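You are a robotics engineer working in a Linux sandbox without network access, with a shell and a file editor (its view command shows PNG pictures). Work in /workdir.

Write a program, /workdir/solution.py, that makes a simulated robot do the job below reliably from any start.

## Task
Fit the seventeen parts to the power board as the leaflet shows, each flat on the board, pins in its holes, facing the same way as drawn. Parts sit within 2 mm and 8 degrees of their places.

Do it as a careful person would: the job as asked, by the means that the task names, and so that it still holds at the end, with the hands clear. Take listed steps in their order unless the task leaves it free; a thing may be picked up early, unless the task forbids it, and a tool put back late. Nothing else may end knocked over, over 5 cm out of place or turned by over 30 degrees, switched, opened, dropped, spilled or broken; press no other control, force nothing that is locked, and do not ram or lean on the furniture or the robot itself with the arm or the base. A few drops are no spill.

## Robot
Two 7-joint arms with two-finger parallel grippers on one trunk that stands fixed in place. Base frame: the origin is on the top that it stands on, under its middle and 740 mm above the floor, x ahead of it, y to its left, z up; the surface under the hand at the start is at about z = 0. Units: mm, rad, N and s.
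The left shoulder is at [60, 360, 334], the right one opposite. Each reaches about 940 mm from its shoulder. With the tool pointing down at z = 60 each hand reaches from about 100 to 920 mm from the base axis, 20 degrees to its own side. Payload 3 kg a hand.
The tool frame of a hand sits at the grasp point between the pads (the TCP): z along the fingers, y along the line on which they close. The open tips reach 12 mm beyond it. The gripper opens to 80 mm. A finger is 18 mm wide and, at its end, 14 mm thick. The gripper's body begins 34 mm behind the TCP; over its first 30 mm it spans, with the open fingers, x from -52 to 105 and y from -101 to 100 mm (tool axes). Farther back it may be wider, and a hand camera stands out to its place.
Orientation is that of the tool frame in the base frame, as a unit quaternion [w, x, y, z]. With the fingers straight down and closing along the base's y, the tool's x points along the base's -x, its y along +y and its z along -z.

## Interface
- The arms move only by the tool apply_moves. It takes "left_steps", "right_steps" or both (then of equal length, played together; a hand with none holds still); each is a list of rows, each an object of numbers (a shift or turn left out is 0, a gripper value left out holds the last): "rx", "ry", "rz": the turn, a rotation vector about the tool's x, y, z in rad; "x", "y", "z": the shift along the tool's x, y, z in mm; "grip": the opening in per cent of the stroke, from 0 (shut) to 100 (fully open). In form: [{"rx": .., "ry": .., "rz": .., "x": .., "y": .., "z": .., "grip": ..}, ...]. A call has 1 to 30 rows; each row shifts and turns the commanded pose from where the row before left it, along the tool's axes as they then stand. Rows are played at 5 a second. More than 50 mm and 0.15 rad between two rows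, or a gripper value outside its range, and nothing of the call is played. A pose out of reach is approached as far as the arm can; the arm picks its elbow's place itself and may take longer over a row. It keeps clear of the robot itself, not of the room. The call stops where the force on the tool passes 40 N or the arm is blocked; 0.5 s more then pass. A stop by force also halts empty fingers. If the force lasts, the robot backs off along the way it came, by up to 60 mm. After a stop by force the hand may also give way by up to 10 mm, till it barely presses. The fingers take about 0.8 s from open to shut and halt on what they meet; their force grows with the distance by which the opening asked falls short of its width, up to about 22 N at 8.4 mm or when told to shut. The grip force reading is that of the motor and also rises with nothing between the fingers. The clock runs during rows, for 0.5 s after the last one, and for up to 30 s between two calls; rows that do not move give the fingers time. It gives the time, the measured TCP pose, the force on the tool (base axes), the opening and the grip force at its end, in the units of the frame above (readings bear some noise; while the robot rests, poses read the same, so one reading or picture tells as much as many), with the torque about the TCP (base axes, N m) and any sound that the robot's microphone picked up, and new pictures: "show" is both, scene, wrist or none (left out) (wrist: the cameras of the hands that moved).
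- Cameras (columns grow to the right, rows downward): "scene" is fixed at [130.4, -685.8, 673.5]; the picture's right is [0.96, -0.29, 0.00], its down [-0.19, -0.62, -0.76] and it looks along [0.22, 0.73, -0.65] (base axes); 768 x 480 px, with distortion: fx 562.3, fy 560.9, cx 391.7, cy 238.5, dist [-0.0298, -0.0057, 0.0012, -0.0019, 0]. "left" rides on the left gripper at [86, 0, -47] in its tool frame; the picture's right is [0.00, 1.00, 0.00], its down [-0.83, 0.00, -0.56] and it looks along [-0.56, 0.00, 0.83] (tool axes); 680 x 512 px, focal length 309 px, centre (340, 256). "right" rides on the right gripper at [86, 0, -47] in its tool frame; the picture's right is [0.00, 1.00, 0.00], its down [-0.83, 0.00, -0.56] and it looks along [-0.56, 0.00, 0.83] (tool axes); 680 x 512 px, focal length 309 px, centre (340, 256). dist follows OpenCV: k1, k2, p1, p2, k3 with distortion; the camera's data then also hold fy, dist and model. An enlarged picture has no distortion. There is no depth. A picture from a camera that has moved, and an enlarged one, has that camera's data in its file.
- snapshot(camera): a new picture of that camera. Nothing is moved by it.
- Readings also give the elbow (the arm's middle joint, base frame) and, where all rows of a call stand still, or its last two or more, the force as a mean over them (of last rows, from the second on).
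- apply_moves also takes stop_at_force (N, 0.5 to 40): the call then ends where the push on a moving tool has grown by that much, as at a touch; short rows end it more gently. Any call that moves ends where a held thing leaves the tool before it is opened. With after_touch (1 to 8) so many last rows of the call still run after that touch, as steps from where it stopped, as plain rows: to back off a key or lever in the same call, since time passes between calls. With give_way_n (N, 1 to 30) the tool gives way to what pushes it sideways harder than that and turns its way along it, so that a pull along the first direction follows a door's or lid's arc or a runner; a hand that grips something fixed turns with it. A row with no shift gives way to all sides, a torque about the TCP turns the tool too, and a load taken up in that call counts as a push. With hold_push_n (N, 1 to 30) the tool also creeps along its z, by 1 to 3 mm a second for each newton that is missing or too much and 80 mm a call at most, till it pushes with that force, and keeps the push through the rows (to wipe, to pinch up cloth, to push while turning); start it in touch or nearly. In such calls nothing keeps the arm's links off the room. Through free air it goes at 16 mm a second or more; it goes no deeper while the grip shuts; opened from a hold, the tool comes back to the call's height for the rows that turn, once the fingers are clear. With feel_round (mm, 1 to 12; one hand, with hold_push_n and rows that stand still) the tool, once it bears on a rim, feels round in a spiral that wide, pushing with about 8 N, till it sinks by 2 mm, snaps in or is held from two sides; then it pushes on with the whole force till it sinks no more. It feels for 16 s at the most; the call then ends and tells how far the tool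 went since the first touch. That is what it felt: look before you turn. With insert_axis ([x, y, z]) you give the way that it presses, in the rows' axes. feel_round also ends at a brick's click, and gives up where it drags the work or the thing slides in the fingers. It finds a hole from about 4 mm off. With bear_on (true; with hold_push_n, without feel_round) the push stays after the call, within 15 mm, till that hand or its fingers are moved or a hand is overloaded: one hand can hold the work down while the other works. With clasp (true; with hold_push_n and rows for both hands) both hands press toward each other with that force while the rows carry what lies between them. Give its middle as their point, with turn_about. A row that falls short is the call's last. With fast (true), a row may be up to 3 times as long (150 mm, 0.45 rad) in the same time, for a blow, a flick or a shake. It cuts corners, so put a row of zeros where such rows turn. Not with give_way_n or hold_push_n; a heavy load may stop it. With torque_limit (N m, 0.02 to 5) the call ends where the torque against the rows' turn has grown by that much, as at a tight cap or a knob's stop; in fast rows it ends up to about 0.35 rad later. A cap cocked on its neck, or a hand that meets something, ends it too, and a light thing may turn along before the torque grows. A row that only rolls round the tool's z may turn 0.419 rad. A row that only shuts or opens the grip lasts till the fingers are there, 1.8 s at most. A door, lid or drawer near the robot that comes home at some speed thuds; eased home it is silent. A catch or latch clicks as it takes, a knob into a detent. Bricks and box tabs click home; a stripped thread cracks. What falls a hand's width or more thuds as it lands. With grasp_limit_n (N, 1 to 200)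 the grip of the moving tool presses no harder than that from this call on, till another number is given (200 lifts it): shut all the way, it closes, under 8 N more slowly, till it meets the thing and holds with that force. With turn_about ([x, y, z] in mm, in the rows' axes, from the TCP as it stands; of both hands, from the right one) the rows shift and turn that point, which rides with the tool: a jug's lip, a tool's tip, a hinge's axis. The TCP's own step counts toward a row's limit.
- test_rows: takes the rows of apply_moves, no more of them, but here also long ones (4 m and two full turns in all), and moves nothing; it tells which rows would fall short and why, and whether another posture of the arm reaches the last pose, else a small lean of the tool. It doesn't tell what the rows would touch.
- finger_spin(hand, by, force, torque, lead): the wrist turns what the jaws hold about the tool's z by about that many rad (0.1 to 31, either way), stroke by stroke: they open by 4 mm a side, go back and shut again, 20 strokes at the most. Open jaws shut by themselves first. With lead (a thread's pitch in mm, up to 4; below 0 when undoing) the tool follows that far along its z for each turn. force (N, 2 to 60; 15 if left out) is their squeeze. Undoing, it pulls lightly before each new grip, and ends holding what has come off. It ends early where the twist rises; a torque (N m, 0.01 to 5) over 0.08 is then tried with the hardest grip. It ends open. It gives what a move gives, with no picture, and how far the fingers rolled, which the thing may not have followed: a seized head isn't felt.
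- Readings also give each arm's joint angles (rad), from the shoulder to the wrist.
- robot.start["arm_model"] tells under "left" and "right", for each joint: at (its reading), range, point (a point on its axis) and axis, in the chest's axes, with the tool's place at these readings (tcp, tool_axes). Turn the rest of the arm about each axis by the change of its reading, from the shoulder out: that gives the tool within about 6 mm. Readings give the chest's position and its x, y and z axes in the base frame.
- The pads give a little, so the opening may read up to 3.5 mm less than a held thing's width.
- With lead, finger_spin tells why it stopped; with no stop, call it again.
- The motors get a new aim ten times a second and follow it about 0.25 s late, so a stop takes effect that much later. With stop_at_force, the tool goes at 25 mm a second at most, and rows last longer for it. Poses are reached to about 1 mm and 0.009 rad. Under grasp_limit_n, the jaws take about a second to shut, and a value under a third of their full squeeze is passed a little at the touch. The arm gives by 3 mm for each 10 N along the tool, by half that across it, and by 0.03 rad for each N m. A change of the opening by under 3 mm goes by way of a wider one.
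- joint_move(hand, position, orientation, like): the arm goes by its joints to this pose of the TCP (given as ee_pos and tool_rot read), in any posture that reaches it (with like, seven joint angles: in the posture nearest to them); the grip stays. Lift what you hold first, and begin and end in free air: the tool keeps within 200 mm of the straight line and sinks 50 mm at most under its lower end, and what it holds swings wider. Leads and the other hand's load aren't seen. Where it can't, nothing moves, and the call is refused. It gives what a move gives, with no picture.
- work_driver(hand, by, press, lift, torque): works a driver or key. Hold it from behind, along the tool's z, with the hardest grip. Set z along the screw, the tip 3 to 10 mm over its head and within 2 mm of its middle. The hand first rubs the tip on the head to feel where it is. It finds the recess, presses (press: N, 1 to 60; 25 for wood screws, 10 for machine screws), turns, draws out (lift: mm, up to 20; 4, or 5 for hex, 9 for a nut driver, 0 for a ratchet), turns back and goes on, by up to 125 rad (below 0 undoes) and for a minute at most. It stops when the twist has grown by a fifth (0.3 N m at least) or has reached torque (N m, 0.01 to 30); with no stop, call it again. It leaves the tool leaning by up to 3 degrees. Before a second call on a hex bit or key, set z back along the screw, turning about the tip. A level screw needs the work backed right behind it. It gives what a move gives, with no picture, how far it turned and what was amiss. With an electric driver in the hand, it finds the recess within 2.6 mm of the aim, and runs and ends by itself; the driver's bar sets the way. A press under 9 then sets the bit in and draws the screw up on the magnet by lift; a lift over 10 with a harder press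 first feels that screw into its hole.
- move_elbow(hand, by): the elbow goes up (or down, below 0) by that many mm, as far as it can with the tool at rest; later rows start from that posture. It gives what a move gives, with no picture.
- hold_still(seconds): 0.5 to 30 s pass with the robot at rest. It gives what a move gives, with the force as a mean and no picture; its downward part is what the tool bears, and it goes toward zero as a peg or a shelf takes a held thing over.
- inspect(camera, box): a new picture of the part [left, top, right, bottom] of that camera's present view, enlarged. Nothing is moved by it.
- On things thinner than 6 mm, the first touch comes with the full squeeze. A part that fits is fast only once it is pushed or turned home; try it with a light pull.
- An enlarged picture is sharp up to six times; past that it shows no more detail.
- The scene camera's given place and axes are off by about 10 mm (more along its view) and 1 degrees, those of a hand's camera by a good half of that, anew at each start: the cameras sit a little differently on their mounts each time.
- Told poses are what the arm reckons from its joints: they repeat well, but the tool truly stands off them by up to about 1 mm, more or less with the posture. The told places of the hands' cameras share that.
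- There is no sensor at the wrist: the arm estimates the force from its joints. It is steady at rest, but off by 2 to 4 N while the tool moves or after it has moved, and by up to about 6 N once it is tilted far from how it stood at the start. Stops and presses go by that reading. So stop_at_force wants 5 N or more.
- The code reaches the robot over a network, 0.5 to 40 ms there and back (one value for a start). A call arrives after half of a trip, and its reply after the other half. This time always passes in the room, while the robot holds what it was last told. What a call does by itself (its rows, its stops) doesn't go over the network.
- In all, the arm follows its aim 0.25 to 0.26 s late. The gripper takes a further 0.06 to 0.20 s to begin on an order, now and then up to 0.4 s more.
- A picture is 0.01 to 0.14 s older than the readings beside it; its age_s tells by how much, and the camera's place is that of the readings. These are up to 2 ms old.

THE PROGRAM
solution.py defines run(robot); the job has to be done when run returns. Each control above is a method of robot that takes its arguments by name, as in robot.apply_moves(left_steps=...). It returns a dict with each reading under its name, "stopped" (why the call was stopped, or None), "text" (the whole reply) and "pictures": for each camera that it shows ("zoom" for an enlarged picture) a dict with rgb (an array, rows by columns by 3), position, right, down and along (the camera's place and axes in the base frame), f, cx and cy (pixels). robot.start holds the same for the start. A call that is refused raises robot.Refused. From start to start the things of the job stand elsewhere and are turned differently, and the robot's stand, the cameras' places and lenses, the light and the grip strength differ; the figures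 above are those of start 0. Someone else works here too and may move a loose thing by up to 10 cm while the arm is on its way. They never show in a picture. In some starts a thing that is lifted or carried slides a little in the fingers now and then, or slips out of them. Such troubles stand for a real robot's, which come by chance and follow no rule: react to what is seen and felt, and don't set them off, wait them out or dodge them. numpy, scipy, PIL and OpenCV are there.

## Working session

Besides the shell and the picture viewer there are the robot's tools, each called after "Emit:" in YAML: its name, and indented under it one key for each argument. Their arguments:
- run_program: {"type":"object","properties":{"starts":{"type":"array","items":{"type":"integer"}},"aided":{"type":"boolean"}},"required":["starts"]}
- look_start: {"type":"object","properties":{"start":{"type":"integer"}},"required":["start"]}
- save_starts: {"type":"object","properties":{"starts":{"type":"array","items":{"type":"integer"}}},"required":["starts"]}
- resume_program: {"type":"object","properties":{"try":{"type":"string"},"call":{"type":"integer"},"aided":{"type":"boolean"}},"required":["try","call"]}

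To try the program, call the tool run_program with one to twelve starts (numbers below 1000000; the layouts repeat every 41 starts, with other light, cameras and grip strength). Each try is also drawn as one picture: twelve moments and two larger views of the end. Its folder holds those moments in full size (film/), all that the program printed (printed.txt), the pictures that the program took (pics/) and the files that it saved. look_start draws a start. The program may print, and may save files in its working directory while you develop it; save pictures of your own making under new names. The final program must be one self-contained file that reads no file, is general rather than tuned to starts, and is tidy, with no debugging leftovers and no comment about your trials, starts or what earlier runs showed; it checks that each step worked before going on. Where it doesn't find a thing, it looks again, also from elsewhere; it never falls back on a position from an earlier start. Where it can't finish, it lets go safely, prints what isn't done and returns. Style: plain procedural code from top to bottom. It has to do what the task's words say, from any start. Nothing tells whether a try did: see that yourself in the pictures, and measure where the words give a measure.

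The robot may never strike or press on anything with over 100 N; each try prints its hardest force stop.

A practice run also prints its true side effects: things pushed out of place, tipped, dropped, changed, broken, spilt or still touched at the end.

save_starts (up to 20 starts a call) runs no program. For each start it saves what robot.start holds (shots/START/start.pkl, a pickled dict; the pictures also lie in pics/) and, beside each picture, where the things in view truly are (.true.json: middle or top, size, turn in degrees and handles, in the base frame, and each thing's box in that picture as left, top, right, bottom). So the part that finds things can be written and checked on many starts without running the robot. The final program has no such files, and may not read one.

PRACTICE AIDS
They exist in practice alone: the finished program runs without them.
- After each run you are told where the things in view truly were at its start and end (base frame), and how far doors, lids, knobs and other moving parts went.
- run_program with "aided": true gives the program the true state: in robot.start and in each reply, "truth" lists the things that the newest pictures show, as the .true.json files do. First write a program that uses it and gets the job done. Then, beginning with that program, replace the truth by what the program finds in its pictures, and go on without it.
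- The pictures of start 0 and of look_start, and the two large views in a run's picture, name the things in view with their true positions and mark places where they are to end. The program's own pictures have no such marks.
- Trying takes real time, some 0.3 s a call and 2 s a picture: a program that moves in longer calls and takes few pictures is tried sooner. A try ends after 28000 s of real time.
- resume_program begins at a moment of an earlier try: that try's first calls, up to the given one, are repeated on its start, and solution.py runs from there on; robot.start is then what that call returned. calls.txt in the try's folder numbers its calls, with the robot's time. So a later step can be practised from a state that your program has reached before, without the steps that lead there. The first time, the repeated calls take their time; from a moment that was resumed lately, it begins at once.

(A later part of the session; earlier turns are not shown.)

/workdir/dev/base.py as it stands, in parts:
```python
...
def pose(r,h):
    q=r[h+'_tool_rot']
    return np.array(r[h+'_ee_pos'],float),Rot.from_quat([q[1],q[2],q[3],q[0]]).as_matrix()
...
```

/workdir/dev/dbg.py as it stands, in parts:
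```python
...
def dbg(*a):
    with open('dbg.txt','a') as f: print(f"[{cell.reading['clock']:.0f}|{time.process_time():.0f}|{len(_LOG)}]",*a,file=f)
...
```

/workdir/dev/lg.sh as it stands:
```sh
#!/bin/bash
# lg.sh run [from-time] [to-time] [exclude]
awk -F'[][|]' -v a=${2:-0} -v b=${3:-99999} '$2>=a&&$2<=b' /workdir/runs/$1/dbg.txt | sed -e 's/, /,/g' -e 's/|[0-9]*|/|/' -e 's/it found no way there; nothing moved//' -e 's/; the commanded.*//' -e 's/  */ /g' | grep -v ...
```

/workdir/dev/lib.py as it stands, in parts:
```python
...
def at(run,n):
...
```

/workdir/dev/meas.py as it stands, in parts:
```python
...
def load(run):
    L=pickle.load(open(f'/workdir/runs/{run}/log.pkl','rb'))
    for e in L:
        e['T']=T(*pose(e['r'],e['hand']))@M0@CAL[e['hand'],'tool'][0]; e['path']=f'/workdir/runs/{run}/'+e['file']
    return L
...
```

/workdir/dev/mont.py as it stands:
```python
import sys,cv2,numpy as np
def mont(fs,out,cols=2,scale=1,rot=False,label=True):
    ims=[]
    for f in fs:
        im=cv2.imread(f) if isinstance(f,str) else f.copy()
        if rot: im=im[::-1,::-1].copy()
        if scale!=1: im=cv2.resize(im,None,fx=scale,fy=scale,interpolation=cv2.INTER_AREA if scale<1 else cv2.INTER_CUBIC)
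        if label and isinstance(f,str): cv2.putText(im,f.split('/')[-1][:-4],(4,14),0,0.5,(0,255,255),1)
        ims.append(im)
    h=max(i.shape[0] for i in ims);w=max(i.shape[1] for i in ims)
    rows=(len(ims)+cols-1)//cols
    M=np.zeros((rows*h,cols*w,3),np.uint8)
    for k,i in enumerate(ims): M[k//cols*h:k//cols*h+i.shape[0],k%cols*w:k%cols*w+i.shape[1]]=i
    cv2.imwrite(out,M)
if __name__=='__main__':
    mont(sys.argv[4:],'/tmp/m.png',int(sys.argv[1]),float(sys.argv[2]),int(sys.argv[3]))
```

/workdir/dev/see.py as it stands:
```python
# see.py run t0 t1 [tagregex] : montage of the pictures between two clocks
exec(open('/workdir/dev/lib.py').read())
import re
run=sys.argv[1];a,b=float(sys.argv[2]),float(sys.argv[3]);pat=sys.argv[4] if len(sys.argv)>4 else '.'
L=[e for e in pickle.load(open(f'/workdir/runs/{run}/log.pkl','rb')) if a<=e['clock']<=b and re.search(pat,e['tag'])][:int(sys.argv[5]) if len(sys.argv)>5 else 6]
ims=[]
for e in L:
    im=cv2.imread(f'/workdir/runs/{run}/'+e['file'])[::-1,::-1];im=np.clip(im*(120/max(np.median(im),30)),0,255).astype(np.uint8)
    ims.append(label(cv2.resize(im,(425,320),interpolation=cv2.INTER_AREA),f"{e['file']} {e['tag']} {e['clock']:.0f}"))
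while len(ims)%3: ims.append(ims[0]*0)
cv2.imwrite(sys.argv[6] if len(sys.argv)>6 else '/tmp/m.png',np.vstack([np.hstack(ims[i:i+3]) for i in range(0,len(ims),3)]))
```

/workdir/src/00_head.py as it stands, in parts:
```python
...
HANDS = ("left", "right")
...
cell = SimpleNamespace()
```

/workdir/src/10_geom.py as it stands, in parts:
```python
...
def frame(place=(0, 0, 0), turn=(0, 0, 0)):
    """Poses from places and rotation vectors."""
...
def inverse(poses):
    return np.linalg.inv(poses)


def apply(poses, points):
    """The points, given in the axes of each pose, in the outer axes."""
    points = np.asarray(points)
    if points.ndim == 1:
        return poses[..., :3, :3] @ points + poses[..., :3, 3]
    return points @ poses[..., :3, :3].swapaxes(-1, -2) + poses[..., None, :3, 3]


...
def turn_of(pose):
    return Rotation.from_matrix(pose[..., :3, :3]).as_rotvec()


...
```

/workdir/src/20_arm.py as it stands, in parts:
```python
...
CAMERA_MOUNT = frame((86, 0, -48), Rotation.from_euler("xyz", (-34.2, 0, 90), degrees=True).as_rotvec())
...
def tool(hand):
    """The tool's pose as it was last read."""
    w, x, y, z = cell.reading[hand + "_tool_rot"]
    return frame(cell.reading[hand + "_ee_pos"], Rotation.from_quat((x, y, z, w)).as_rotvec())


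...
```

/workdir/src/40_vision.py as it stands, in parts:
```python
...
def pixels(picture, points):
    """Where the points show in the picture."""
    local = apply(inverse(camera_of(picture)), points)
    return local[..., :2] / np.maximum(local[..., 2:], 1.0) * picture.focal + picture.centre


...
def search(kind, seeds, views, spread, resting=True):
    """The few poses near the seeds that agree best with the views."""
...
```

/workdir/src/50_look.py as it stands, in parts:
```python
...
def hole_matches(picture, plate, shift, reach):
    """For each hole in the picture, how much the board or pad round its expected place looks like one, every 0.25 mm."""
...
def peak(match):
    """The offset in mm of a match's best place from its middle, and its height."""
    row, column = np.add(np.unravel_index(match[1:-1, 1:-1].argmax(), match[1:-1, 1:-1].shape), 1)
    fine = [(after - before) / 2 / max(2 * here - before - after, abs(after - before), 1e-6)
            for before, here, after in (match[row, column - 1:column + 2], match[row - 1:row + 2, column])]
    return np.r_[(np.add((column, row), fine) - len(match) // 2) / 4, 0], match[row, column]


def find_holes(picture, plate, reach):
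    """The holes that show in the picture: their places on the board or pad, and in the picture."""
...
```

```bash
cd /workdir; cat runs/026_start15/dbg.txt; python3 dev/see.py 026_start15 0 60 . 15; python3 - <<'E'
import pickle,numpy as np
np.set_printoptions(suppress=True,precision=2)
c=pickle.load(open('/workdir/runs/026_start15/cell.pkl','rb'))
for f in c['fixtures']: print(f.kind,f.pose[:3,3],np.degrees(np.arctan2(f.pose[1,0],f.pose[0,0])))
for h,b in c['boards'].items(): print(h,b.pose[:3,3])
L=pickle.load(open('/workdir/runs/026_start15/log.pkl','rb'))
print({t['name']:(t.get('centre'),t.get('yaw')) for e in L for t in e['truth'] if 'board' in t['name'] or 'pad' in t['name'] or 'leaf' in t['name']})
for e in L: print(e['hand'],e['tag'],e['tool'][:3,3])
E
grep -n "40 N" runs/026_start1[24]/dbg.txt | cut -c1-200
```

```text
[18|2|2] CREEP 0.0 0.3 0.033
[21|2|3] CREEP 0.0 0.8 0.043
[25|2|4] CREEP 0.0 0.7 0.025
[28|3|5] CREEP 0.0 1.4 0.018
board [ 317.59 -277.8    24.  ] -90.31088113097277
pad [313.36 -37.08  18.  ] -95.09377420956667
pad [ 197.98 -530.99   18.  ] -65.84052067318815
leaflet [ 488.17 -310.5    -0.  ] -6.521464622662985
right [ 314.8  -280.15   24.02]
left [ 314.8  -280.15   24.02]
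{}
right x [ 329.9 -150.4  400.4]
right x [ 329.9 -411.8  399.8]
right x [ 394.2 -371.   173.9]
right x [ 378.9 -384.2  168.6]
right x [ 437.4 -254.9  178.6]
right x [ 336.7 -126.   148.6]
left x [ 343.6 -186.6  189.2]
left x [ 343.6 -186.6  189.2]
left x [ 343.6 -186.6  189.2]
left x [ 343.6 -186.6  189.2]
left x [ 343.6 -186.6  189.2]
left x [ 343.6 -186.6  189.2]
left x [ 343.6 -186.6  189.2]
```

View /tmp/m.png

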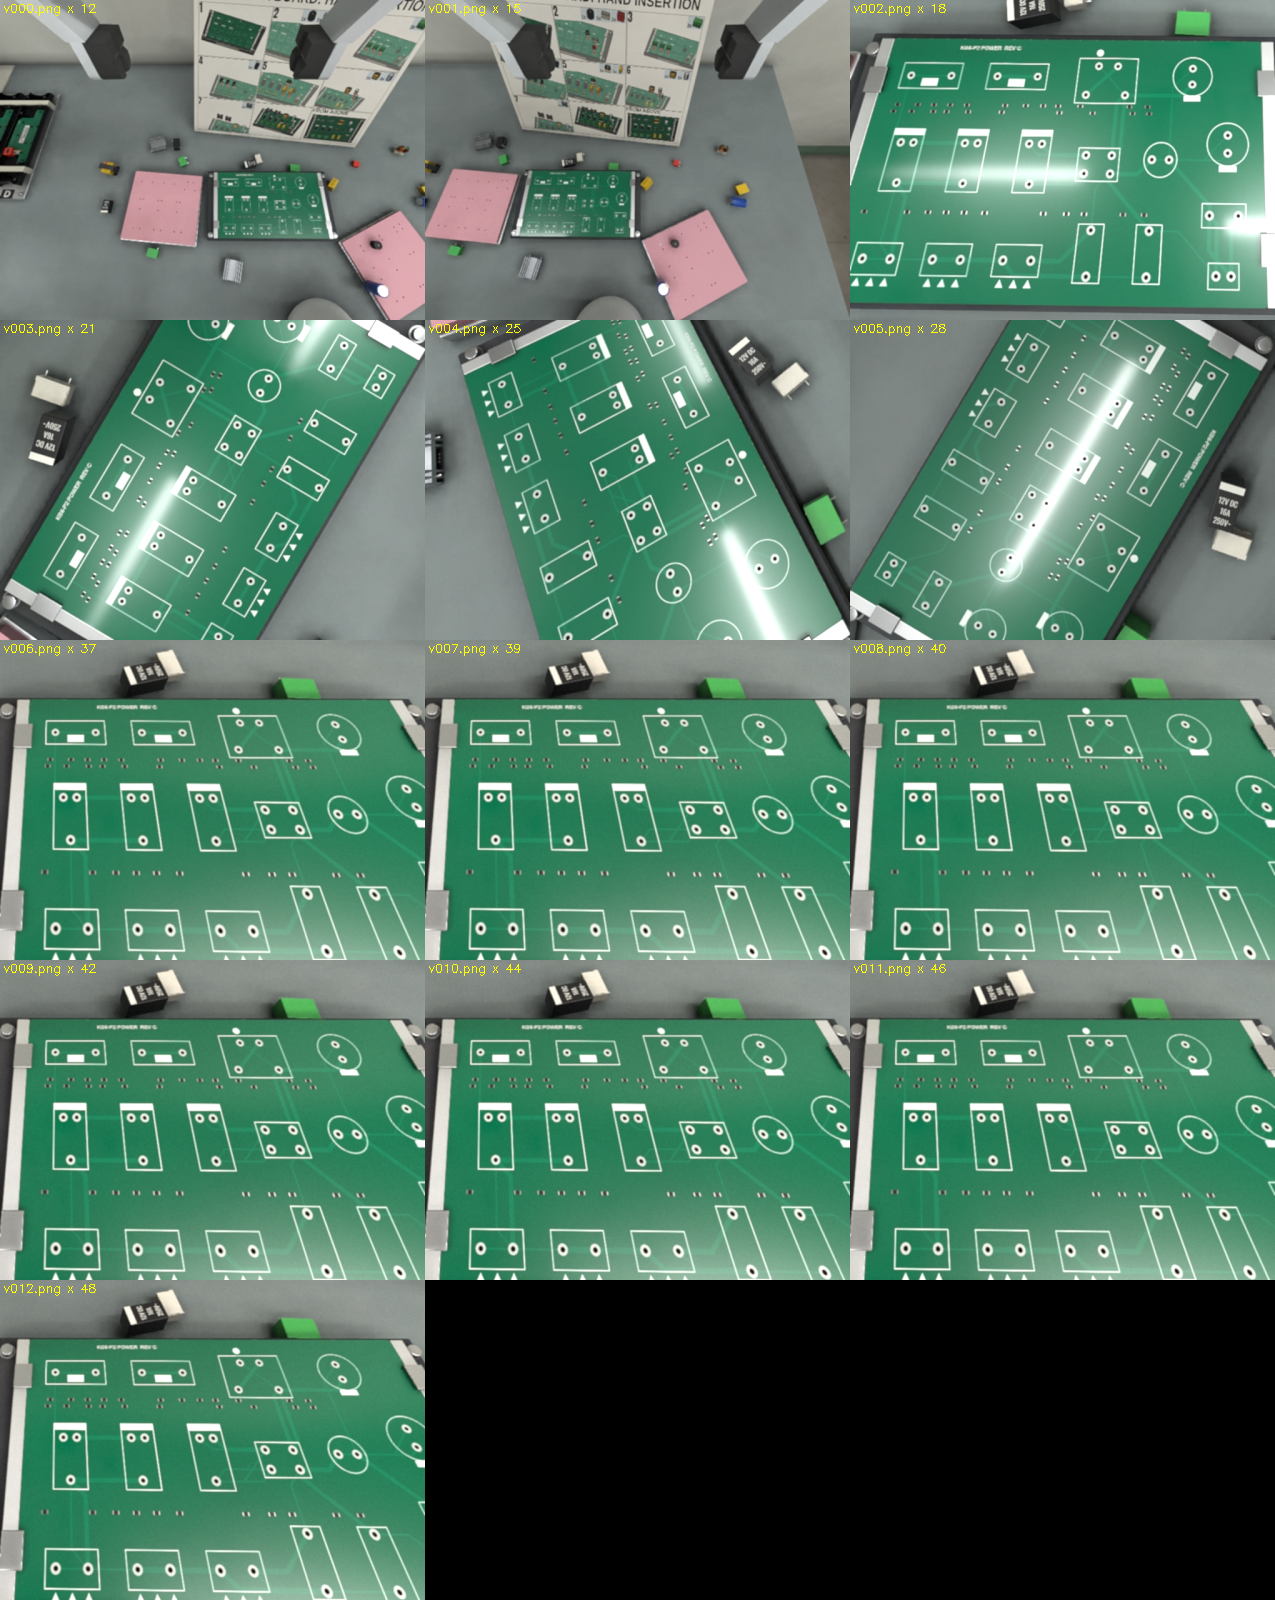

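```bash
cd /workdir; cat > /tmp/a.py <<'E'
exec(open('/workdir/dev/lib.py').read())
p=at('026_start15',6);b=cell.boards['left']
for reach in (18,26,34):
    m=hole_matches(p,b,np.zeros(3),reach)
    votes = sum(cv2.dilate(np.maximum(match, 0) ** 4, np.ones((5, 5))) for match in m.values())
    print(reach,len(m),peak(cv2.GaussianBlur(votes, (0, 0), 2)),len(find_holes(p,b,reach)[0]))
m=hole_matches(p,b,np.zeros(3),18)
votes = sum(cv2.dilate(np.maximum(match, 0) ** 4, np.ones((5, 5))) for match in m.values());s=peak(cv2.GaussianBlur(votes, (0, 0), 2))[0]
for i,mm in hole_matches(p,b,s,5).items(): print(b.holes[i][:2],peak(mm)[0][:2]+s[:2],round(float(peak(mm)[1]),2))
import glob
for r in sorted(glob.glob('/workdir/runs/02[26]_*/cell.pkl')):
    c=pickle.load(open(r,'rb'));print(r[14:26],[(np.r_[(inverse(CAMERA_MOUNT)@c['mounts'][h])[:3,3],np.degrees(turn_of(inverse(CAMERA_MOUNT)@c['mounts'][h]))].round(1).tolist(),c['boards'][h].pose[:3,3].round(1).tolist()) for h in HANDS])
E
python3 /tmp/a.py; grep -n "STOPPED\|force" runs/026_start1[24]/dbg.txt | grep -v sank | cut -c1-200
```

```text
18 39 (array([15.47, -7.8 ,  0.  ]), np.float32(1.9893432)) 11
26 39 (array([15.47, -7.8 ,  0.  ]), np.float32(1.9893435)) 11
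34 39 (array([15.47, -7.8 ,  0.  ]), np.float32(1.9893442)) 11
[53.  0.] [18.03 -7.93] 0.89
[63.  0.] [18.88 -7.97] 0.9
[-99.5 -52. ] [13.82 -3.88] 0.25
[-84.5 -52. ] [11.42 -4.13] 0.43
[-23.5 -52. ] [ 11.79 -11.13] 0.93
[ -8.5 -52. ] [ 12.91 -11.27] 0.93
[-61.5 -52. ] [11.3 -8.5] 0.25
[-46.5 -52. ] [ 10.59 -10.96] 0.67
[-92. -14.] [ 15.52 -11.64] 0.43
[-95.75   8.  ] [15.2  -6.85] 0.9
[-88.25   8.  ] [19.42 -7.83] 0.28
[-54. -14.] [10.59 -8.38] 0.44
[-57.75   8.  ] [17.73 -6.99] 0.91
[-50.25   8.  ] [10.59 -6.99] 0.74
[-16. -14.] [12.56 -8.59] 0.91
[-19.75   8.  ] [12.39 -7.09] 0.91
[-12.25   8.  ] [12.96 -7.12] 0.91
[14.5 -8. ] [14.89 -8.33] 0.91
[29.5 -8. ] [16.11 -8.38] 0.9
[14.5  2. ] [14.93 -7.62] 0.9
[29.5  2. ] [16.15 -7.68] 0.89
[ 22. -59.] [ 15.27 -11.83] 0.85
[ 22. -37.] [ 15.36 -10.52] 0.89
[ 54. -59.] [ 17.92 -12.14] 0.87
[ 54. -37.] [ 17.99 -10.73] 0.88
[10. 37.] [14.77 -5.25] 0.9
[34. 37.] [16.63 -5.28] 0.9
[16. 55.] [15.31 -4.05] 0.88
[28. 55.] [16.24 -4.03] 0.9
[97.  4.] [ 11.32 -12.18] 0.27
[97. 14.] [10.9  -2.92] 0.28
[75. 44.] [20.06 -4.85] 0.89
[75. 54.] [20.11 -4.11] 0.88
[-100.5   48. ] [17.56 -8.76] 0.5
[-75.5  48. ] [ 13.71 -11.61] 0.46
[-46.5  48. ] [10.61 -4.45] 0.88
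[-21.5  48. ] [12.57 -4.48] 0.89
022_start0/c [([0.5, -0.6, 5.2, -0.6, 0.2, 0.3], [314.6, 70.5, 24.0]), ([-1.2, 6.1, 6.3, 0.4, 0.4, -0.2], [315.0, 69.6, 24.1])]
022_start1/c [([0.9, 5.7, 9.3, 0.1, -0.4, -0.7], [264.7, 70.3, 23.5]), ([1.0, 0.6, 5.3, -0.1, -0.2, -0.1], [264.5, 69.4, 23.1])]
022_start2/c [([-3.3, -2.1, -9.8, 0.3, -0.5, 0.3], [314.9, 119.4, 24.9]), ([4.1, -0.9, -4.6, 0.2, 0.0, -0.2], [315.0, 120.0, 23.6])]
022_start3/c [([4.7, -0.6, 3.1, -0.1, 0.3, 0.4], [315.4, -29.2, 19.6]), ([-0.1, 3.3, 4.7, 0.6, 0.1, -1.1], [314.7, -30.2, 24.0])]
022_start4/c [([-0.8, 6.0, 4.5, 0.4, 0.1, -0.4], [214.5, -80.1, 24.2]), ([-0.5, -3.2, 3.6, 0.5, -0.4, 0.0], [215.1, -79.5, 22.6])]
022_start6/c [([-1.2, 1.5, -5.9, 0.2, 0.2, 0.2], [315.4, 20.4, 24.4]), ([-2.1, -3.9, 11.6, -0.0, 0.2, -0.1], [315.6, 20.1, 23.9])]
026_start12/ [([-2.2, -8.6, 7.9, 0.4, -0.4, -0.6], [314.8, -80.6, 24.1]), ([-1.9, 6.7, -12.3, 0.2, -0.1, -0.1], [315.1, -79.9, 24.2])]
026_start13/ [([-4.4, -4.5, 3.5, 0.0, -0.2, 0.6], [314.6, -129.8, 24.8]), ([2.9, 1.3, -3.4, -0.2, -0.2, 0.2], [314.8, -130.1, 24.6])]
026_start14/ [([-2.7, 4.1, -6.6, 0.1, -0.1, 0.3], [315.1, 20.0, 23.5]), ([6.1, -0.6, 2.4, -0.2, -0.6, -0.3], [315.0, 19.9, 23.7])]
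026_start15/ [([0.0, 0.0, 0.0, 0.0, -0.0, 0.0], [314.8, -280.2, 24.0]), ([-2.1, -6.4, 3.7, -0.4, 0.3, -0.2], [314.8, -280.2, 24.0])]
026_start16/ [([-6.0, 0.1, 13.1, 0.3, 0.3, 0.4], [315.0, -79.9, 24.2]), ([-1.2, -2.9, 1.8, -0.0, -0.5, -0.0], [315.2, -79.9, 23.1])]
026_start17/ [([-5.3, 4.6, -7.8, -0.4, 0.0, 0.2], [314.9, -130.4, 23.1]), ([0.0, 0.8, 3.0, 0.1, -0.0, -0.0], [314.5, -130.1, 22.2])]
```

```bash
cd /workdir; for r in runs/026*; do echo $r $(grep -c CREEP $r/dbg.txt) $(grep CREEP $r/dbg.txt | awk '{print $1 $3"/"$4}' | sed 's/|.*\]/:/' | head -22); done; python3 - <<'E'
import re
for s in (12,14):
    for l in open(f'/workdir/runs/026_start{s}/dbg.txt'):
        if re.search('40 N|limit|blocked',l): print(s,l[:220])
E
dev/lg.sh 026_start12 460 590 "CREEP|examine True|plan_end|fit_holes|is_seated True"; dev/lg.sh 026_start12 900 1020 "CREEP|examine True|plan_end|fit_holes|is_seated True|measure_h"
```

```text
runs/026_start12 205 [12:0.0/0.4 [16:0.0/0.5 [19:0.0/0.9 [22:0.0/1.4 [25:0.0/1.3 [40:0.0/0.6 [45:0.0/0.8 [48:0.0/1.3 [56:0.0/0.5 [58:0.0/0.6 [60:0.0/0.4 [66:0.0/0.5 [69:0.0/0.5 [78:0.0/0.7 [80:0.0/0.6 [83:0.0/0.9 [87:0.0/0.6 [89:0.0/0.6 [92:0.0/0.5 [94:0.0/0.7 [99:0.0/0.6 [107:0.0/0.3
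runs/026_start13 224 [19:0.0/0.5 [22:0.0/0.8 [25:0.0/1.0 [39:0.0/0.3 [45:0.0/0.7 [48:0.0/0.5 [72:0.0/0.5 [74:0.0/0.5 [77:0.0/0.5 [82:0.0/0.3 [84:0.0/0.6 [95:0.0/0.4 [98:0.0/0.4 [100:0.0/0.6 [103:0.0/0.5 [106:0.0/0.3 [108:0.0/0.3 [111:0.0/0.6 [113:0.0/0.6 [115:0.0/0.6 [124:0.0/0.4 [126:0.0/0.4
runs/026_start14 244 [16:0.0/0.5 [19:0.0/0.6 [22:0.0/1.0 [25:0.0/1.0 [38:0.0/0.3 [40:0.0/0.8 [45:0.0/0.4 [55:0.0/0.4 [57:0.0/0.3 [66:0.0/0.3 [75:0.0/0.6 [81:0.0/0.5 [83:0.0/0.7 [86:0.0/0.8 [88:0.0/1.1 [91:0.0/0.5 [92:0.0/0.7 [96:0.0/0.4 [103:0.0/0.4 [112:0.0/0.4 [123:0.0/0.6 [126:0.0/0.7
runs/026_start15 4 [18:0.0/0.3 [21:0.0/0.8 [25:0.0/0.7 [28:0.0/1.4
runs/026_start16 295 [16:0.0/0.5 [19:0.0/0.9 [25:0.0/0.9 [40:0.0/0.3 [45:0.0/0.7 [48:0.0/0.6 [52:0.0/0.3 [56:0.0/0.4 [59:0.0/0.5 [70:0.0/0.3 [80:0.0/0.4 [82:0.0/0.4 [85:0.0/0.4 [89:0.0/0.3 [91:0.0/0.4 [94:0.0/0.7 [97:0.0/0.3 [100:0.0/0.4 [103:0.0/0.4 [116:0.0/0.4 [119:0.0/0.4 [132:0.0/0.4
runs/026_start17 198 [14:0.0/0.5 [18:0.0/0.4 [20:0.0/0.5 [23:0.0/0.9 [27:0.0/0.7 [41:0.0/0.8 [50:0.0/0.6 [54:0.0/0.3 [65:0.0/0.4 [68:0.0/0.4 [71:0.0/0.3 [74:0.0/0.3 [82:0.0/0.3 [101:0.0/0.5 [104:0.0/0.3 [106:0.0/0.3 [112:0.0/0.8 [115:0.0/0.4 [117:0.0/0.3 [120:0.0/0.3 [130:0.0/0.5 [132:0.0/0.5
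[460|88] fill ==== True ('terminal block',-16,-52)
[460|88] -- move 381 termin[411,300,7]t86y-2
[492|92] pick_up True #394 lay2 c15.1 w23/23 t-0,-0>0 q[0.82] w22.2
[492|93] measure_hold [] [-0.5,0.2,-0.1,0.0,1.0,0.0] ERR[0.2,0.1,-0.1]t-1y0
[501|93] set_down True termin[375,242,24]t90y60
[501|93] -- move 411 termin[375,242,24]t90y60
[526|97] pick_up True #422 PAD c13.9 w23/23 t53,1>-32 l6 q[0.75] w22.2
[526|98] measure_hold [] [-0.3,0.2,0.1,0.0,-1.4,-0.0] ERR[0.1,0.1,-0.2]t-1y-0
[534|100] measure_hold [] [-0.6,-0.2,0.0,0.0,-1.9,-0.0] ERR[-0.5,-0.3,0.1]t-3y1
[538|100] touch_down [-0.2 0.5 5.3] F[1.1,-1.7,2.6] stop
[555|100] feel_for_holes [-2.5 2.5 -5.6] F[1.1,-3.3,5.9] 
[555|101] measure_hold [] [-0.3,0.0,0.1,0.0,0.2,-0.0] ERR[0.6,-0.1,-0.4]t3y-0
[558|102] -- move 447 termin[260,144,26]t0y-90
[574|103] pick_up True #447 BOARD c1.5 w13/13 t-0,0>-0 l0 q[0.79] w12.6
[574|104] measure_hold [] [-0.0,0.1,0.1,-0.0,0.6,0.0] ERR[0.1,0.9,-0.3]t1y0
[579|106] measure_hold [] [0.0,0.0,0.0,0.0,0.3,-0.0] ERR[-0.3,0.1,-0.1]t1y0
[583|106] touch_down [-0.2 0.4 0.8] F[-0.3,0.5,1.2] 
[583|107] measure_hold [] [0.2,0.0,-0.1,0.0,-1.1,-0.0] ERR[-0.2,-0.0,0.3]t-0y0
[585|107] press_home [0. 0. 0.] F[-0.6,-0.1,1.2] w12.6
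[587|108] fill ==== True ('terminal block',-54,-52)
[902|178] touch_down [0.3 0.5 0.8] F[0.0,0.1,0.7] stop
[904|179] press_home [ 0.1 0.1 -0.1] F[0.2,-0.5,1.4] w34.8
[906|180] fill ==== True ('transformer',22,46)
[906|180] -- move 773 can ca[211,-44,11]t90y92
[933|183] pick_up True #782 lay2 c15.1 w22/22 t-4,-0>-4 q[0.7] w21.0
[946|184] set_down True can ca[354,-302,29]t90y-148
[946|184] -- move 804 can ca[354,-302,29]t90y-148
[965|187] find_way NONE right [0.25,0.05,0.04,2.86,-0.01,0.24,0.82] [2.57,1.45,-0.93,2.85,1.17,0.7,-1.83] [ 400.4 -255.4 84.3] [ 352. -296.2 73.8]
[965|187] find_way NONE right [0.25,0.05,0.04,2.86,-0.01,0.24,0.82] [2.57,1.45,-0.93,2.85,1.17,0.7,-1.83] [ 400.4 -255.4 84.3] [ 352. -296.2 73.8]
[965|187] pick_up False #816 BOARD c9.3 w22/22 t56,-0>-28 l6 q[] w35.7
[965|187] -- move 817 can ca[330,-504,11]t90y-6
[990|190] pick_up True #823 BOARD c9.7 w22/22 t52,-0>-32 l6 q[0.86] w20.7
[1009|193] touch_down [0.2 0.3 1.1] F[0.2,-0.9,1.7] 
[1014|194] press_home [ 0.3 3.9 -1.3] F[1.5,-1.4,0.9] w20.7
[1017|195] fill ==== True ('can capacitor',97,9)
[1017|195] -- move 857 can ca[355,-301,29]t90y31
```

```bash
cd /workdir; ls runs | head -40 | tr '\n' ' '; python3 - <<'E'
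import pickle,glob
for r in sorted(glob.glob('/workdir/runs/0[01]*_start[01]/log.pkl')):
    L=pickle.load(open(r,'rb'))
    try: print(r,len(L),list(L[0].keys()),list(L[0]['cam'].keys()))
    except Exception as e: print(r,e)
E
grep -v CREEP runs/026_start12/dbg.txt | grep -E "STOP|stop" | grep -v "touch_down" | cut -c1-200; cat runs/026_start12/printed.txt; grep -v "apply_moves$\|joint_move$\|inspect$\|snapshot$\|hold_still$" runs/026_start12/calls.txt | head; grep -h "touch_down\|press_home\|feel_for" runs/026_start1[24]/dbg.txt | awk -F'F\\[' '{split($2,a,/[],]/); if (a[1]^2+a[2]^2+a[3]^2>64) print}' | cut -c1-150
```

```text
002_start1 003_start0 004_start0 005_start0 006_start0 006_start11 006_start4 007_start0 008_start0 008_start1 008_start10 008_start11 008_start2 008_start3 008_start4 008_start5 008_start6 008_start7 008_start8 008_start9 009_start11 009_start4 009_start9 010_start0 010_start1 010_start10 010_start2 010_start3 010_start5 010_start6 010_start7 010_start8 011_start1 011_start2 011_start5 012_start1 012_start2 012_start5 012_start7 013_start2 /workdir/runs/004_start0/log.pkl 10 ['tag', 'hand', 'cam', 'file', 'r'] ['position', 'right', 'down', 'along', 'f', 'cx', 'cy', 'age_s']
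/workdir/runs/005_start0/log.pkl 68 ['tag', 'hand', 'cam', 'file', 'r'] ['position', 'right', 'down', 'along', 'f', 'cx', 'cy', 'age_s']
/workdir/runs/006_start0/log.pkl 2 ['tag', 'hand', 'cam', 'file', 'r'] ['position', 'right', 'down', 'along', 'f', 'cx', 'cy', 'age_s']
/workdir/runs/007_start0/log.pkl 9 ['tag', 'hand', 'cam', 'file', 'r'] ['position', 'right', 'down', 'along', 'f', 'cx', 'cy', 'age_s']
/workdir/runs/008_start0/log.pkl 5 ['tag', 'hand', 'cam', 'file', 'tool', 'width'] ['position', 'right', 'down', 'along', 'f', 'cx', 'cy', 'fy', 'dist', 'model', 'age_s']
/workdir/runs/008_start1/log.pkl 5 ['tag', 'hand', 'cam', 'file', 'tool', 'width'] ['position', 'right', 'down', 'along', 'f', 'cx', 'cy', 'fy', 'dist', 'model', 'age_s']
/workdir/runs/010_start0/log.pkl 79 ['tag', 'hand', 'cam', 'file', 'tool', 'width', 'point', 'span', 'truth', 'parts'] ['f', 'cx', 'cy']
/workdir/runs/010_start1/log.pkl 79 ['tag', 'hand', 'cam', 'file', 'tool', 'width', 'point', 'span', 'truth', 'parts'] ['f', 'cx', 'cy']
/workdir/runs/011_start1/log.pkl 69 ['tag', 'hand', 'cam', 'file', 'tool', 'width', 'point', 'span', 'truth', 'parts'] ['f', 'cx', 'cy']
/workdir/runs/012_start1/log.pkl 95 ['tag', 'hand', 'cam', 'file', 'tool', 'width', 'point', 'span', 'truth', 'parts'] ['f', 'cx', 'cy']
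/workdir/runs/014_start0/log.pkl 311 ['tag', 'hand', 'cam', 'file', 'tool', 'width', 'point', 'span', 'truth', 'clock', 'load', 'fixtures', 'parts'] ['f', 'cx', 'cy']
/workdir/runs/014_start1/log.pkl 244 ['tag', 'hand', 'cam', 'file', 'tool', 'width', 'point', 'span', 'truth', 'clock', 'load', 'fixtures', 'parts'] ['f', 'cx', 'cy']
/workdir/runs/016_start0/log.pkl 47 ['tag', 'hand', 'cam', 'file', 'tool', 'width', 'point', 'span', 'truth', 'clock', 'load', 'fixtures', 'parts'] ['f', 'cx', 'cy']
All seventeen parts are fitted.
1224 111 234
```

```bash
cd /workdir; cat > /tmp/a.py <<'E'
exec(open('/workdir/dev/lib.py').read())
L=pickle.load(open('/workdir/runs/005_start0/log.pkl','rb'))
for e in L[:40:2]:
    if e['hand'] not in HANDS: continue
    cell.reading=e['r'];T=tool(e['hand']);c=e['cam'];C=np.eye(4);C[:3,:3]=np.array([c['right'],c['down'],c['along']]).T;C[:3,3]=c['position']
    D=inverse(CAMERA_MOUNT)@inverse(T)@C
    print(e['hand'][0],T[:3,3],(inverse(T)@C)[:3,3],np.degrees(turn_of(D)))
print(e['r'][e['hand']+'_tool_rot'],c)
E
python3 /tmp/a.py; ls runs/026_start12/pics | head -4; cat $(ls runs/026_start12/pics/*.json | sed -n 8p)
```

```text
l [355.4  69.9 133.4] [ 86.26   0.34 -48.25] [ 0.05 -0.02 -0.01]
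l [355.4  69.9 133.4] [ 86.26   0.34 -48.25] [ 0.05 -0.02  0.  ]
l [355.4  69.9 133.4] [ 86.26   0.34 -48.25] [ 0.05 -0.02  0.  ]
l [355.4  69.9 133.4] [ 86.26   0.34 -48.25] [ 0.05 -0.02  0.  ]
l [304.4  83.9 140.6] [ 86.3    0.12 -48.53] [ 0.04 -0.08  0.  ]
l [310.1  65.  141.7] [ 86.41  -0.7  -48.39] [ 0.   -0.06 -0.1 ]
l [303.8 440.5 112.8] [ 86.48   0.31 -48.12] [0.04 0.06 0.04]
l [303.8 440.5 112.8] [ 86.48   0.31 -48.12] [0.04 0.06 0.04]
l [263.4 440.5 120.8] [ 86.42   0.23 -48.41] [ 0.02 -0.01 -0.01]
l [263.4 440.5 120.8] [ 86.42   0.23 -48.41] [ 0.02 -0.01 -0.01]
l [264.9 444.9 122.1] [ 86.26   0.44 -48.7 ] [ 0.03 -0.01  0.01]
l [264.9 444.9 122.1] [ 86.26   0.44 -48.7 ] [ 0.03 -0.01  0.01]
l [281.4 415.7 114.4] [ 85.62   0.41 -48.67] [-0.1   0.   -0.02]
l [281.4 415.7 114.4] [ 85.62   0.41 -48.67] [-0.1   0.   -0.03]
l [269.  229.5 112.6] [ 86.54   0.64 -48.3 ] [ 0.02 -0.02  0.02]
l [231.6 230.3 121.4] [ 86.11   0.29 -48.68] [ 0.07 -0.05 -0.01]
l [231.6 230.3 121.4] [ 86.11   0.29 -48.68] [ 0.07 -0.05 -0.01]
l [232.7 230.5 121.4] [ 86.21   0.33 -48.56] [-0.01 -0.04 -0.01]
l [238.1 210.5 117.4] [ 85.64   0.38 -48.3 ] [-0.08  0.04 -0.06]
l [238.1 210.5 117.4] [ 85.64   0.38 -48.3 ] [-0.08  0.04 -0.06]
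[-0.064, -0.381, 0.922, 0.037] {'position': array([184.8, 149.3, 172.9]), 'right': array([-0.7 ,  0.71,  0.12]), 'down': array([0.66, 0.57, 0.48]), 'along': array([ 0.27,  0.41, -0.87]), 'f': 1402.3, 'cx': 789.8, 'cy': 740.1, 'age_s': 0.035}
000_left.json
000_left.png
000_right.json
000_right.png
{"position": [391.5, -25.6, 231.0], "right": [-0.8631, -0.505, -0.0024], "down": [-0.483, 0.8242, 0.2956], "along": [-0.1473, 0.2562, -0.9553], "f": 561.0, "cx": 86.9, "cy": 452.4, "age_s": 0.025}
```

```bash
cd /workdir; ls runs/026_start12/pics | sed -n 5,12p; ls runs/026_start12/pics | wc -l; cat > /tmp/a.py <<'E'
exec(open('/workdir/dev/lib.py').read())
for s in (12,13,14,16,17):
    run=f'026_start{s}';J=[json.load(open(f)) for f in sorted(glob.glob(f'/workdir/runs/{run}/pics/*.json'))[3:20]]
    for h,ids in (('right',range(2,6)),('left',range(6,10))):
        P=[at(run,i) for i in ids];board=cell.boards[h];guess=board.pose.copy();guess[2,3]=24
        if any(p.hand!=h for p in P): continue
        found=[(p,*find_holes(p,board,4)) for p in P];T0=[p.tool for p in P];T1=[]
        for i,p in zip(ids,P):
            c=J[i];assert abs(c['f']-p.focal)<.2;C=np.eye(4);C[:3,:3]=Rotation.from_matrix(np.array([c['right'],c['down'],c['along']]).T).as_matrix();C[:3,3]=c['position'];T1.append(C@inverse(CAMERA_MOUNT))
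        out=[]
        for w,wr in ((0,0),(.5,.5),(1,1),(0,1),(1,0)):
            for p,a,b in zip(P,T0,T1): p.tool=a@frame(turn=wr*turn_of(inverse(a)@b));p.tool[:3,3]=a[:3,3]*(1-w)+b[:3,3]*w
            def errors(values):
                cell.mounts[h] = CAMERA_MOUNT @ frame(values[:3], values[3:6])
                board.pose = guess @ frame(values[6:9], values[9:])
                misses = [(pixels(picture, apply(board.pose, holes)) - spots).ravel() for picture, holes, spots in found]
                return np.concatenate(misses + [values / [4, 4, 9, 0.01, 0.01, 0.01, 30, 30, 0.002, 0.002, 0.002, 0.1]])
            r=least_squares(errors,np.zeros(12),loss="soft_l1", f_scale=0.7, x_scale="jac");out.append(np.sqrt(np.mean(r.fun[:-12]**2)))
        print(s,h,np.array(out))
E
python3 /tmp/a.py
```

```text
000_scene.json
000_scene.png
009_right.json
009_right.png
013_right.json
013_right.png
016_zoom.json
016_zoom.png
474
12 right [0.24 0.2  0.2  0.14 0.31]
12 left [0.17 0.26 0.49 0.19 0.47]
13 right [0.32 0.2  0.14 0.21 0.2 ]
13 left [0.42 0.34 0.32 0.3  0.42]
14 right [0.23 0.16 0.16 0.31 0.25]
14 left [0.29 0.15 0.27 0.18 0.18]
16 right [0.58 0.27 0.27 0.27 0.41]
16 left [0.23 0.28 0.36 0.17 0.44]
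17 right [0.52 0.37 0.44 0.19 0.58]
17 left [0.26 0.26 0.44 0.25 0.32]
```

```bash
cd /workdir; for s in 12 14; do dev/lg.sh 026_start$s 0 9999 CREEP | grep -E "stop|STOP|pried|FAILED|False|skew"; echo; done
```

```text
[192|39] touch_down [-0.6 0.3 1.1] F[-4.6,-2.5,2.7] stop
[235|45] touch_down [0.1 0.6 0.5] F[1.5,-1.0,-0.5] stop
[319|58] touch_down [ 0.7 -0. 0.5] F[-0.8,1.3,1.8] stop
[366|65] touch_down [-0.7 0.2 1.3] F[-0.7,-0.4,2.2] stop
[416|77] touch_down [0.1 0.9 1. ] F[-0.1,-1.7,0.6] stop
[538|100] touch_down [-0.2 0.5 5.3] F[1.1,-1.7,2.6] stop
[658|126] touch_down [ 0.1 -0.5 1. ] F[1.1,-0.2,1.4] stop
[738|146] touch_down [-0.6 -0.4 1.3] F[0.2,0.1,0.2] stop
[756|151] touch_down [-0. 0. 2.8] F[0.4,0.1,0.6] stop
[770|154] touch_down [-0.1 -0.2 1.3] F[-0.4,-0.5,0.5] stop
[902|178] touch_down [0.3 0.5 0.8] F[0.0,0.1,0.7] stop
[965|187] pick_up False #816 BOARD c9.3 w22/22 t56,-0>-28 l6 q[] w35.7
[1172|222] touch_down [ 0.3 -0.5 1.2] F[0.2,-0.2,0.9] stop
[1190|227] is_seated False [0.13,0.11] ERR[-0.5,-0.4,-0.2]t0y-1

[263|53] touch_down [ 0.9 -0.1 2.2] F[-0.9,-1.2,2.9] stop
[422|83] touch_down [0.8 0. 4.5] F[-0.3,1.1,2.3] stop
[422|83] STOPPED 352 apply_moves stopped in row 4 (left hand): it sank and bears again,or is held from two sides
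[437|85] is_seated False [0.15,0.09] ERR[1.9,-0.2,-0.6]t0y-0
[548|106] touch_down [1.4 0.2 1.5] F[0.8,0.3,3.1] stop
[659|125] touch_down [-0.2 -0. 1.5] F[-0.2,-0.5,0.0] stop
[703|137] touch_down [0.4 0.3 1. ] F[-1.3,1.0,2.4] stop
[742|145] touch_down [0.6 0.2 1.9] F[-2.8,0.1,-0.1] stop
[841|166] touch_down [ 0.3 -0. 2. ] F[-0.2,-1.9,0.6] stop
[874|172] touch_down [-0.6 0.3 4.3] F[-3.1,-1.1,1.2] stop
[875|172] touch_down [0.4 0.2 4.2] F[-1.0,0.0,-0.5] stop
[885|175] pick_up False #730 BOARD c15.8 w11/14 t-22,0>62 l-6 q[0.48] w27.4
[955|186] touch_down [0.4 0.1 1.3] F[-1.4,-1.6,1.2] stop
[991|192] touch_down [0.1 0.2 4.3] F[-1.8,0.9,1.2] stop
[992|192] touch_down [0.2 0.3 4.3] F[-1.1,0.6,-0.5] stop
[1003|195] pick_up False #833 BOARD c15.8 w11/14 t-22,0>62 l-6 q[0.51] w27.4
[1032|200] touch_down [-0.3 0.2 -0.3] F[-2.1,0.6,3.3] stop
[1056|205] find_skew [12. -0. -7.] [-2.8,0.3,3.8,1.4,0.0,-0.1]
[1073|208] touch_down [-0.1 0.6 5.1] F[0.1,2.0,1.9] stop
[1073|208] STOPPED 913 apply_moves stopped in row 4 (left hand): it sank and bears again,or is held from two sides
[1191|229] touch_down [-0.1 -0.4 2.2] F[-0.4,-0.7,0.6] stop
```

```bash
cd /workdir; dev/lg.sh 026_start16 130 730 "CREEP|plan_end|fit_holes|is_seated True"
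```

```text
[135|33] survey 17 missing [] weak []
[135|33] -- move 116 buzzer[397,-446,10]t0y116
[180|39] look_again [ 397. -446. 10.] 17 new ['buzzer[405,-529,9]t91y-54']
[180|39] examine False r buzzer[397,-446,10]t0y116 q0.73 l40 moved [0.0,0.0] ERR[-9.2,81.5,-0.8]t-91y-10
[180|39] -- move 134 buzzer[405,-529,9]t91y-54
[188|41] examine True r buzzer[404,-530,8]t89y125 q0.74 l33 moved [1.0,1.0] ERR[0.1,-0.7,-0.6]t-2y-1
[199|42] pick_up True #140 BOARD c12.4 w17/17 t-29,0>51 l-9 q[0.44] w15.3
[199|43] measure_hold [] [0.0,-0.1,0.6,65.1,-0.3,-37.2] ERR[-0.2,-0.6,-0.8]t-1y-0
[214|45] measure_hold [] [-0.1,-0.0,0.1,0.0,-0.0,0.0] ERR[0.8,-0.4,-0.4]t-1y75
[218|45] touch_down [-0. -0.1 5.7] F[1.3,2.7,0.9] stop
[236|45] feel_for_holes [-2.7 0.9 -0.6] F[3.0,-1.5,5.4] 
[237|46] measure_hold [] [-0.1,0.0,-0.0,2.6,-0.0,-1.5] ERR[1.6,-1.2,0.3]t-6y76
[240|46] touch_down [-1.3 2.1 5.1] F[2.9,1.2,0.7] stop
[240|46] STOPPED 169 apply_moves stopped in row 4 (right hand): it sank and bears again,or is held from two sides
[256|46] feel_for_holes [-3.1 2.4 -1.9] F[1.6,-0.6,2.0] it sank and bears again,or is held fro
[257|47] measure_hold [] [-0.1,0.0,0.1,0.0,-0.1,0.0] ERR[1.5,-0.4,-0.4]t-8y77
[260|47] touch_down [-0.2 0.3 5.2] F[1.2,2.3,0.5] stop
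[260|47] STOPPED 174 apply_moves stopped in row 4 (right hand): it sank and bears again,or is held from two sides
[270|47] feel_for_holes [-2.6 2.9 -2.1] F[0.8,1.0,-0.7] it sank and bears again,or is held fro
[272|48] measure_hold [] [0.0,-0.0,-0.0,0.0,-0.0,-0.0] ERR[2.1,-0.8,-0.5]t-7y77
[275|48] touch_down [-0.8 -0.4 5.2] F[1.9,2.0,1.7] stop
[275|48] STOPPED 179 apply_moves stopped in row 4 (right hand): it sank and bears again,or is held from two sides
[289|48] feel_for_holes [-4. 3.7 -2.1] F[3.8,2.1,1.6] it sank and bears again,or is held fro
[290|49] measure_hold [] [-0.0,0.0,0.0,2.6,-0.0,-1.5] ERR[1.2,-1.2,-0.9]t-7y80
[294|49] touch_down [-0.4 -0.7 5.1] F[2.0,2.0,0.8] stop
[294|49] STOPPED 184 apply_moves stopped in row 4 (right hand): it sank and bears again,or is held from two sides
[303|49] feel_for_holes [-3.5 2.7 -1.9] F[2.6,1.5,-1.3] it sank and bears again,or is held fro
[305|50] measure_hold [] [0.0,-0.0,-0.1,-2.6,0.0,1.5] ERR[1.1,0.2,-0.4]t-6y78
[309|50] touch_down [-0.8 0.4 5.1] F[1.2,1.4,0.4] stop
[326|50] feel_for_holes [-0.8 3.1 -0.4] F[0.9,2.3,5.9] 
[327|50] insert FAILED
[327|51] measure_hold [] [0.1,0.1,0.1,-36.6,-0.0,20.6] ERR[1.3,-1.2,-0.3]t-5y36
[337|53] measure_hold [] [-0.3,-0.0,-0.3,-2.6,0.1,1.5] ERR[-0.4,1.3,0.8]t-5y34
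[340|53] touch_down [1. 1.4 7.5] F[2.3,0.8,0.0] stop
[358|53] feel_for_holes [-0.3 2.6 -2.6] F[-2.8,-6.0,6.7] 
[359|54] measure_hold [] [-7.6,0.1,5.7,-10.4,-0.1,5.9] ERR[-0.7,3.8,-8.9]t-20y20
[363|54] touch_down [ 0.7 3. -1.8] F[2.2,-0.3,0.3] 
[363|55] measure_hold [] [-0.0,0.0,0.0,-2.6,-0.1,1.5] ERR[-1.8,3.1,-8.7]t-19y17
[365|56] is_seated False [0.09,0.14] ERR[-2.8,2.1,-3.7]t-29y19
[365|56] -- move 211 buzzer[365,-400,24]t0y0
[385|59] examine True l buzzer[369,-398,28]t29y41 q0.79 l14 moved [6.0,29.0] ERR[0.0,-0.3,0.9]t-0y60
[398|60] pick_up True #222 BOARD c8.8 w17/19 t-23,-0>-23 l0 q[0.49] w15.5
[398|61] measure_hold [] [-1.4,-0.2,-0.1,2.3,-25.3,11.9] ERR[-0.4,-1.6,-0.0]t-2y44
[406|61] set_down True buzzer[356,-341,28]t0y60
[406|61] -- move 239 buzzer[356,-341,28]t0y60
[415|64] examine True l buzzer[355,-335,28]t29y-26 q0.83 l15 moved [6.0,29.0] ERR[-0.3,-0.1,0.7]t1y-37
[429|65] pick_up True #248 BOARD c5.4 w17/17 t6,-0>-23 l0 q[0.5] w15.5
[429|66] measure_hold [] [-0.5,-0.1,-0.6,-16.3,0.3,-38.7] ERR[0.3,0.3,-0.1]t-0y1
[434|68] measure_hold [] [-0.0,-0.1,-0.0,-2.3,-0.1,-5.6] ERR[-0.4,0.3,0.2]t-1y8
[438|68] touch_down [0.3 0.1 5.1] F[0.3,-1.3,2.7] stop
[438|68] STOPPED 267 apply_moves stopped in row 4 (left hand): it sank and bears again,or is held from two sides
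[446|68] feel_for_holes [ 0.1 0.1 -3.5] F[0.8,-1.0,1.9] it sank and bears again,or is held from
[446|69] measure_hold [] [0.0,0.1,-0.0,-5.8,-0.1,-13.8] ERR[-0.4,-0.3,0.3]t0y22
[448|69] press_home [0. 0. 0.] F[1.4,-0.4,1.4] w15.3
[450|70] fill ==== True ('buzzer',58,0)
[450|70] -- move 273 white [405,-213,5]t88y-101
[457|72] examine True l white [405,-213,6]t90y78 q0.69 l39 moved [0.0,3.0] ERR[0.0,-0.4,0.7]t-0y-1
[468|73] pick_up True #279 lay2 c16.1 w22/22 t4,-1>4 q[0.76] w21.1
[468|74] measure_hold [] [0.0,-0.0,-0.5,-0.1,0.2,0.0] ERR[-0.8,0.3,-0.2]t0y-0
[476|74] set_down True white [377,-342,23]t90y61
[476|74] -- move 296 white [377,-342,23]t90y61
[488|78] examine True l white [377,-342,23]t93y-120 q0.71 l23 moved [1.0,3.0] ERR[0.2,-0.0,0.4]t3y0
[501|79] pick_up True #308 BOARD c10.8 w22/22 t44,-0>-34 l15 q[0.76] w21.1
[501|80] measure_hold [] [-0.1,-0.1,-0.2,0.0,-0.6,-0.0] ERR[-0.0,0.4,-0.4]t2y0
[507|82] measure_hold [] [0.1,0.0,-0.0,0.0,-0.2,-0.0] ERR[-0.1,-0.3,0.5]t2y-0
[511|82] touch_down [0.6 0.6 1.3] F[3.5,-0.2,4.1] 
[511|83] measure_hold [] [-0.1,0.0,-0.0,0.0,-0.8,-0.0] ERR[0.2,-0.1,0.6]t1y-0
[516|83] press_home [ 4.8 -0.1 -1.3] F[3.8,-0.6,2.4] w21.1
[519|84] fill ==== True ('white socket',95,-29)
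[519|84] -- move 336 red so[301,-227,12]t13y-171
[529|87] examine True l red so[299,-227,12]t7y8 q0.49 l24 moved [1.0,7.0] 
[537|88] touch_down [-0.2 -0.5 3.2] F[-1.3,-0.7,0.3] stop
[538|88] touch_down [-0.2 -0.5 3.3] F[-0.9,0.0,0.4] stop
[548|91] look_again [ 299. -227. 12.] 17 new ['red so[300,-226,12]t8y-170','choke[335,-246,16]t66y91']
[548|91] pick_up False #345 BOARD c4.5 w14/14 t5,-0>11 l-0 q[0.38] w20.2
[548|91] -- move 362 red so[300,-226,12]t8y-170
[559|94] examine True l red so[300,-227,11]t7y-171 q0.54 l24 moved [2.0,3.0] 
[571|95] touch_down [ 0.3 -0.5 4. ] F[-0.4,0.4,1.0] stop
[572|95] touch_down [ 0.2 -0.5 4. ] F[-0.8,-0.2,1.6] stop
[584|98] look_again [ 300. -227. 11.] 17 new ['choke[334,-247,18]t64y-93','red so[315,-226,8]t99y159']
[584|98] pick_up False #371 BOARD c5.9 w14/14 t-5,-0>-11 l0 q[0.68] w18.1
[584|98] -- move 391 red so[315,-226,8]t99y159
[604|101] examine True l red so[316,-226,8]t90y96 q0.51 l27 moved [1.0,9.0] 
[604|101] move_part NO PLAN
[604|101] -- move 400 choke[334,-247,18]t64y-93
[618|104] examine True l choke[334,-246,15]t68y-91 q0.43 l94 moved [2.0,4.0] ERR[-0.3,0.7,0.6]t1y-2
[632|105] pick_up True #409 PAD c12.4 w13/16 t-23,1>45 l-0 q[0.27] w11.8
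[632|106] measure_hold [] [0.1,-0.0,0.3,0.0,1.0,0.0] ERR[0.3,0.0,0.1]t0y0
[639|108] measure_hold [] [-0.1,-0.0,0.1,0.0,0.3,0.0] ERR[-0.1,0.2,-0.6]t0y-0
[644|108] touch_down [0.1 0.1 1.6] F[-2.2,0.8,4.2] 
[644|109] measure_hold [] [-0.2,0.0,0.1,-0.0,-0.5,0.0] ERR[-0.1,-0.0,-0.9]t0y-1
[647|110] -- move 434 red so[316,-226,8]t90y96
[657|113] examine True l red so[317,-226,8]t90y92 q0.52 l29 moved [1.0,0.0] 
[667|114] pick_up True #443 lay2 c20.1 w17/17 t17,0>19 q[0.65] w16.4
[667|115] measure_hold [] [0.1,-0.1,0.2,-0.0,0.1,-0.0] 
[676|115] set_down True red so[337,-281,25]t90y-127
[676|115] -- move 461 red so[337,-281,25]t90y-127
[693|118] examine True r red so[337,-281,25]t89y-32 q0.66 l25 moved [0.0,3.0] 
[703|119] pick_up True #473 BOARD c8.8 w10/10 t48,-2>-32 l9 q[0.72] w9.0
[703|120] measure_hold [] [0.4,-0.0,0.1,-0.0,0.5,0.0] 
[715|122] measure_hold [] [0.2,-0.2,-0.0,0.0,0.4,-0.0] 
[720|122] touch_down [-0.2 -0.8 1.7] F[1.7,-0.3,1.6] stop
[720|123] measure_hold [] [0.1,0.1,-0.1,0.0,0.1,0.0] 
[725|123] press_home [-0.4 3.2 -0.3] F[2.0,0.2,-0.1] w9.0
[727|124] fill ==== True ('red socket',95,-58)
```

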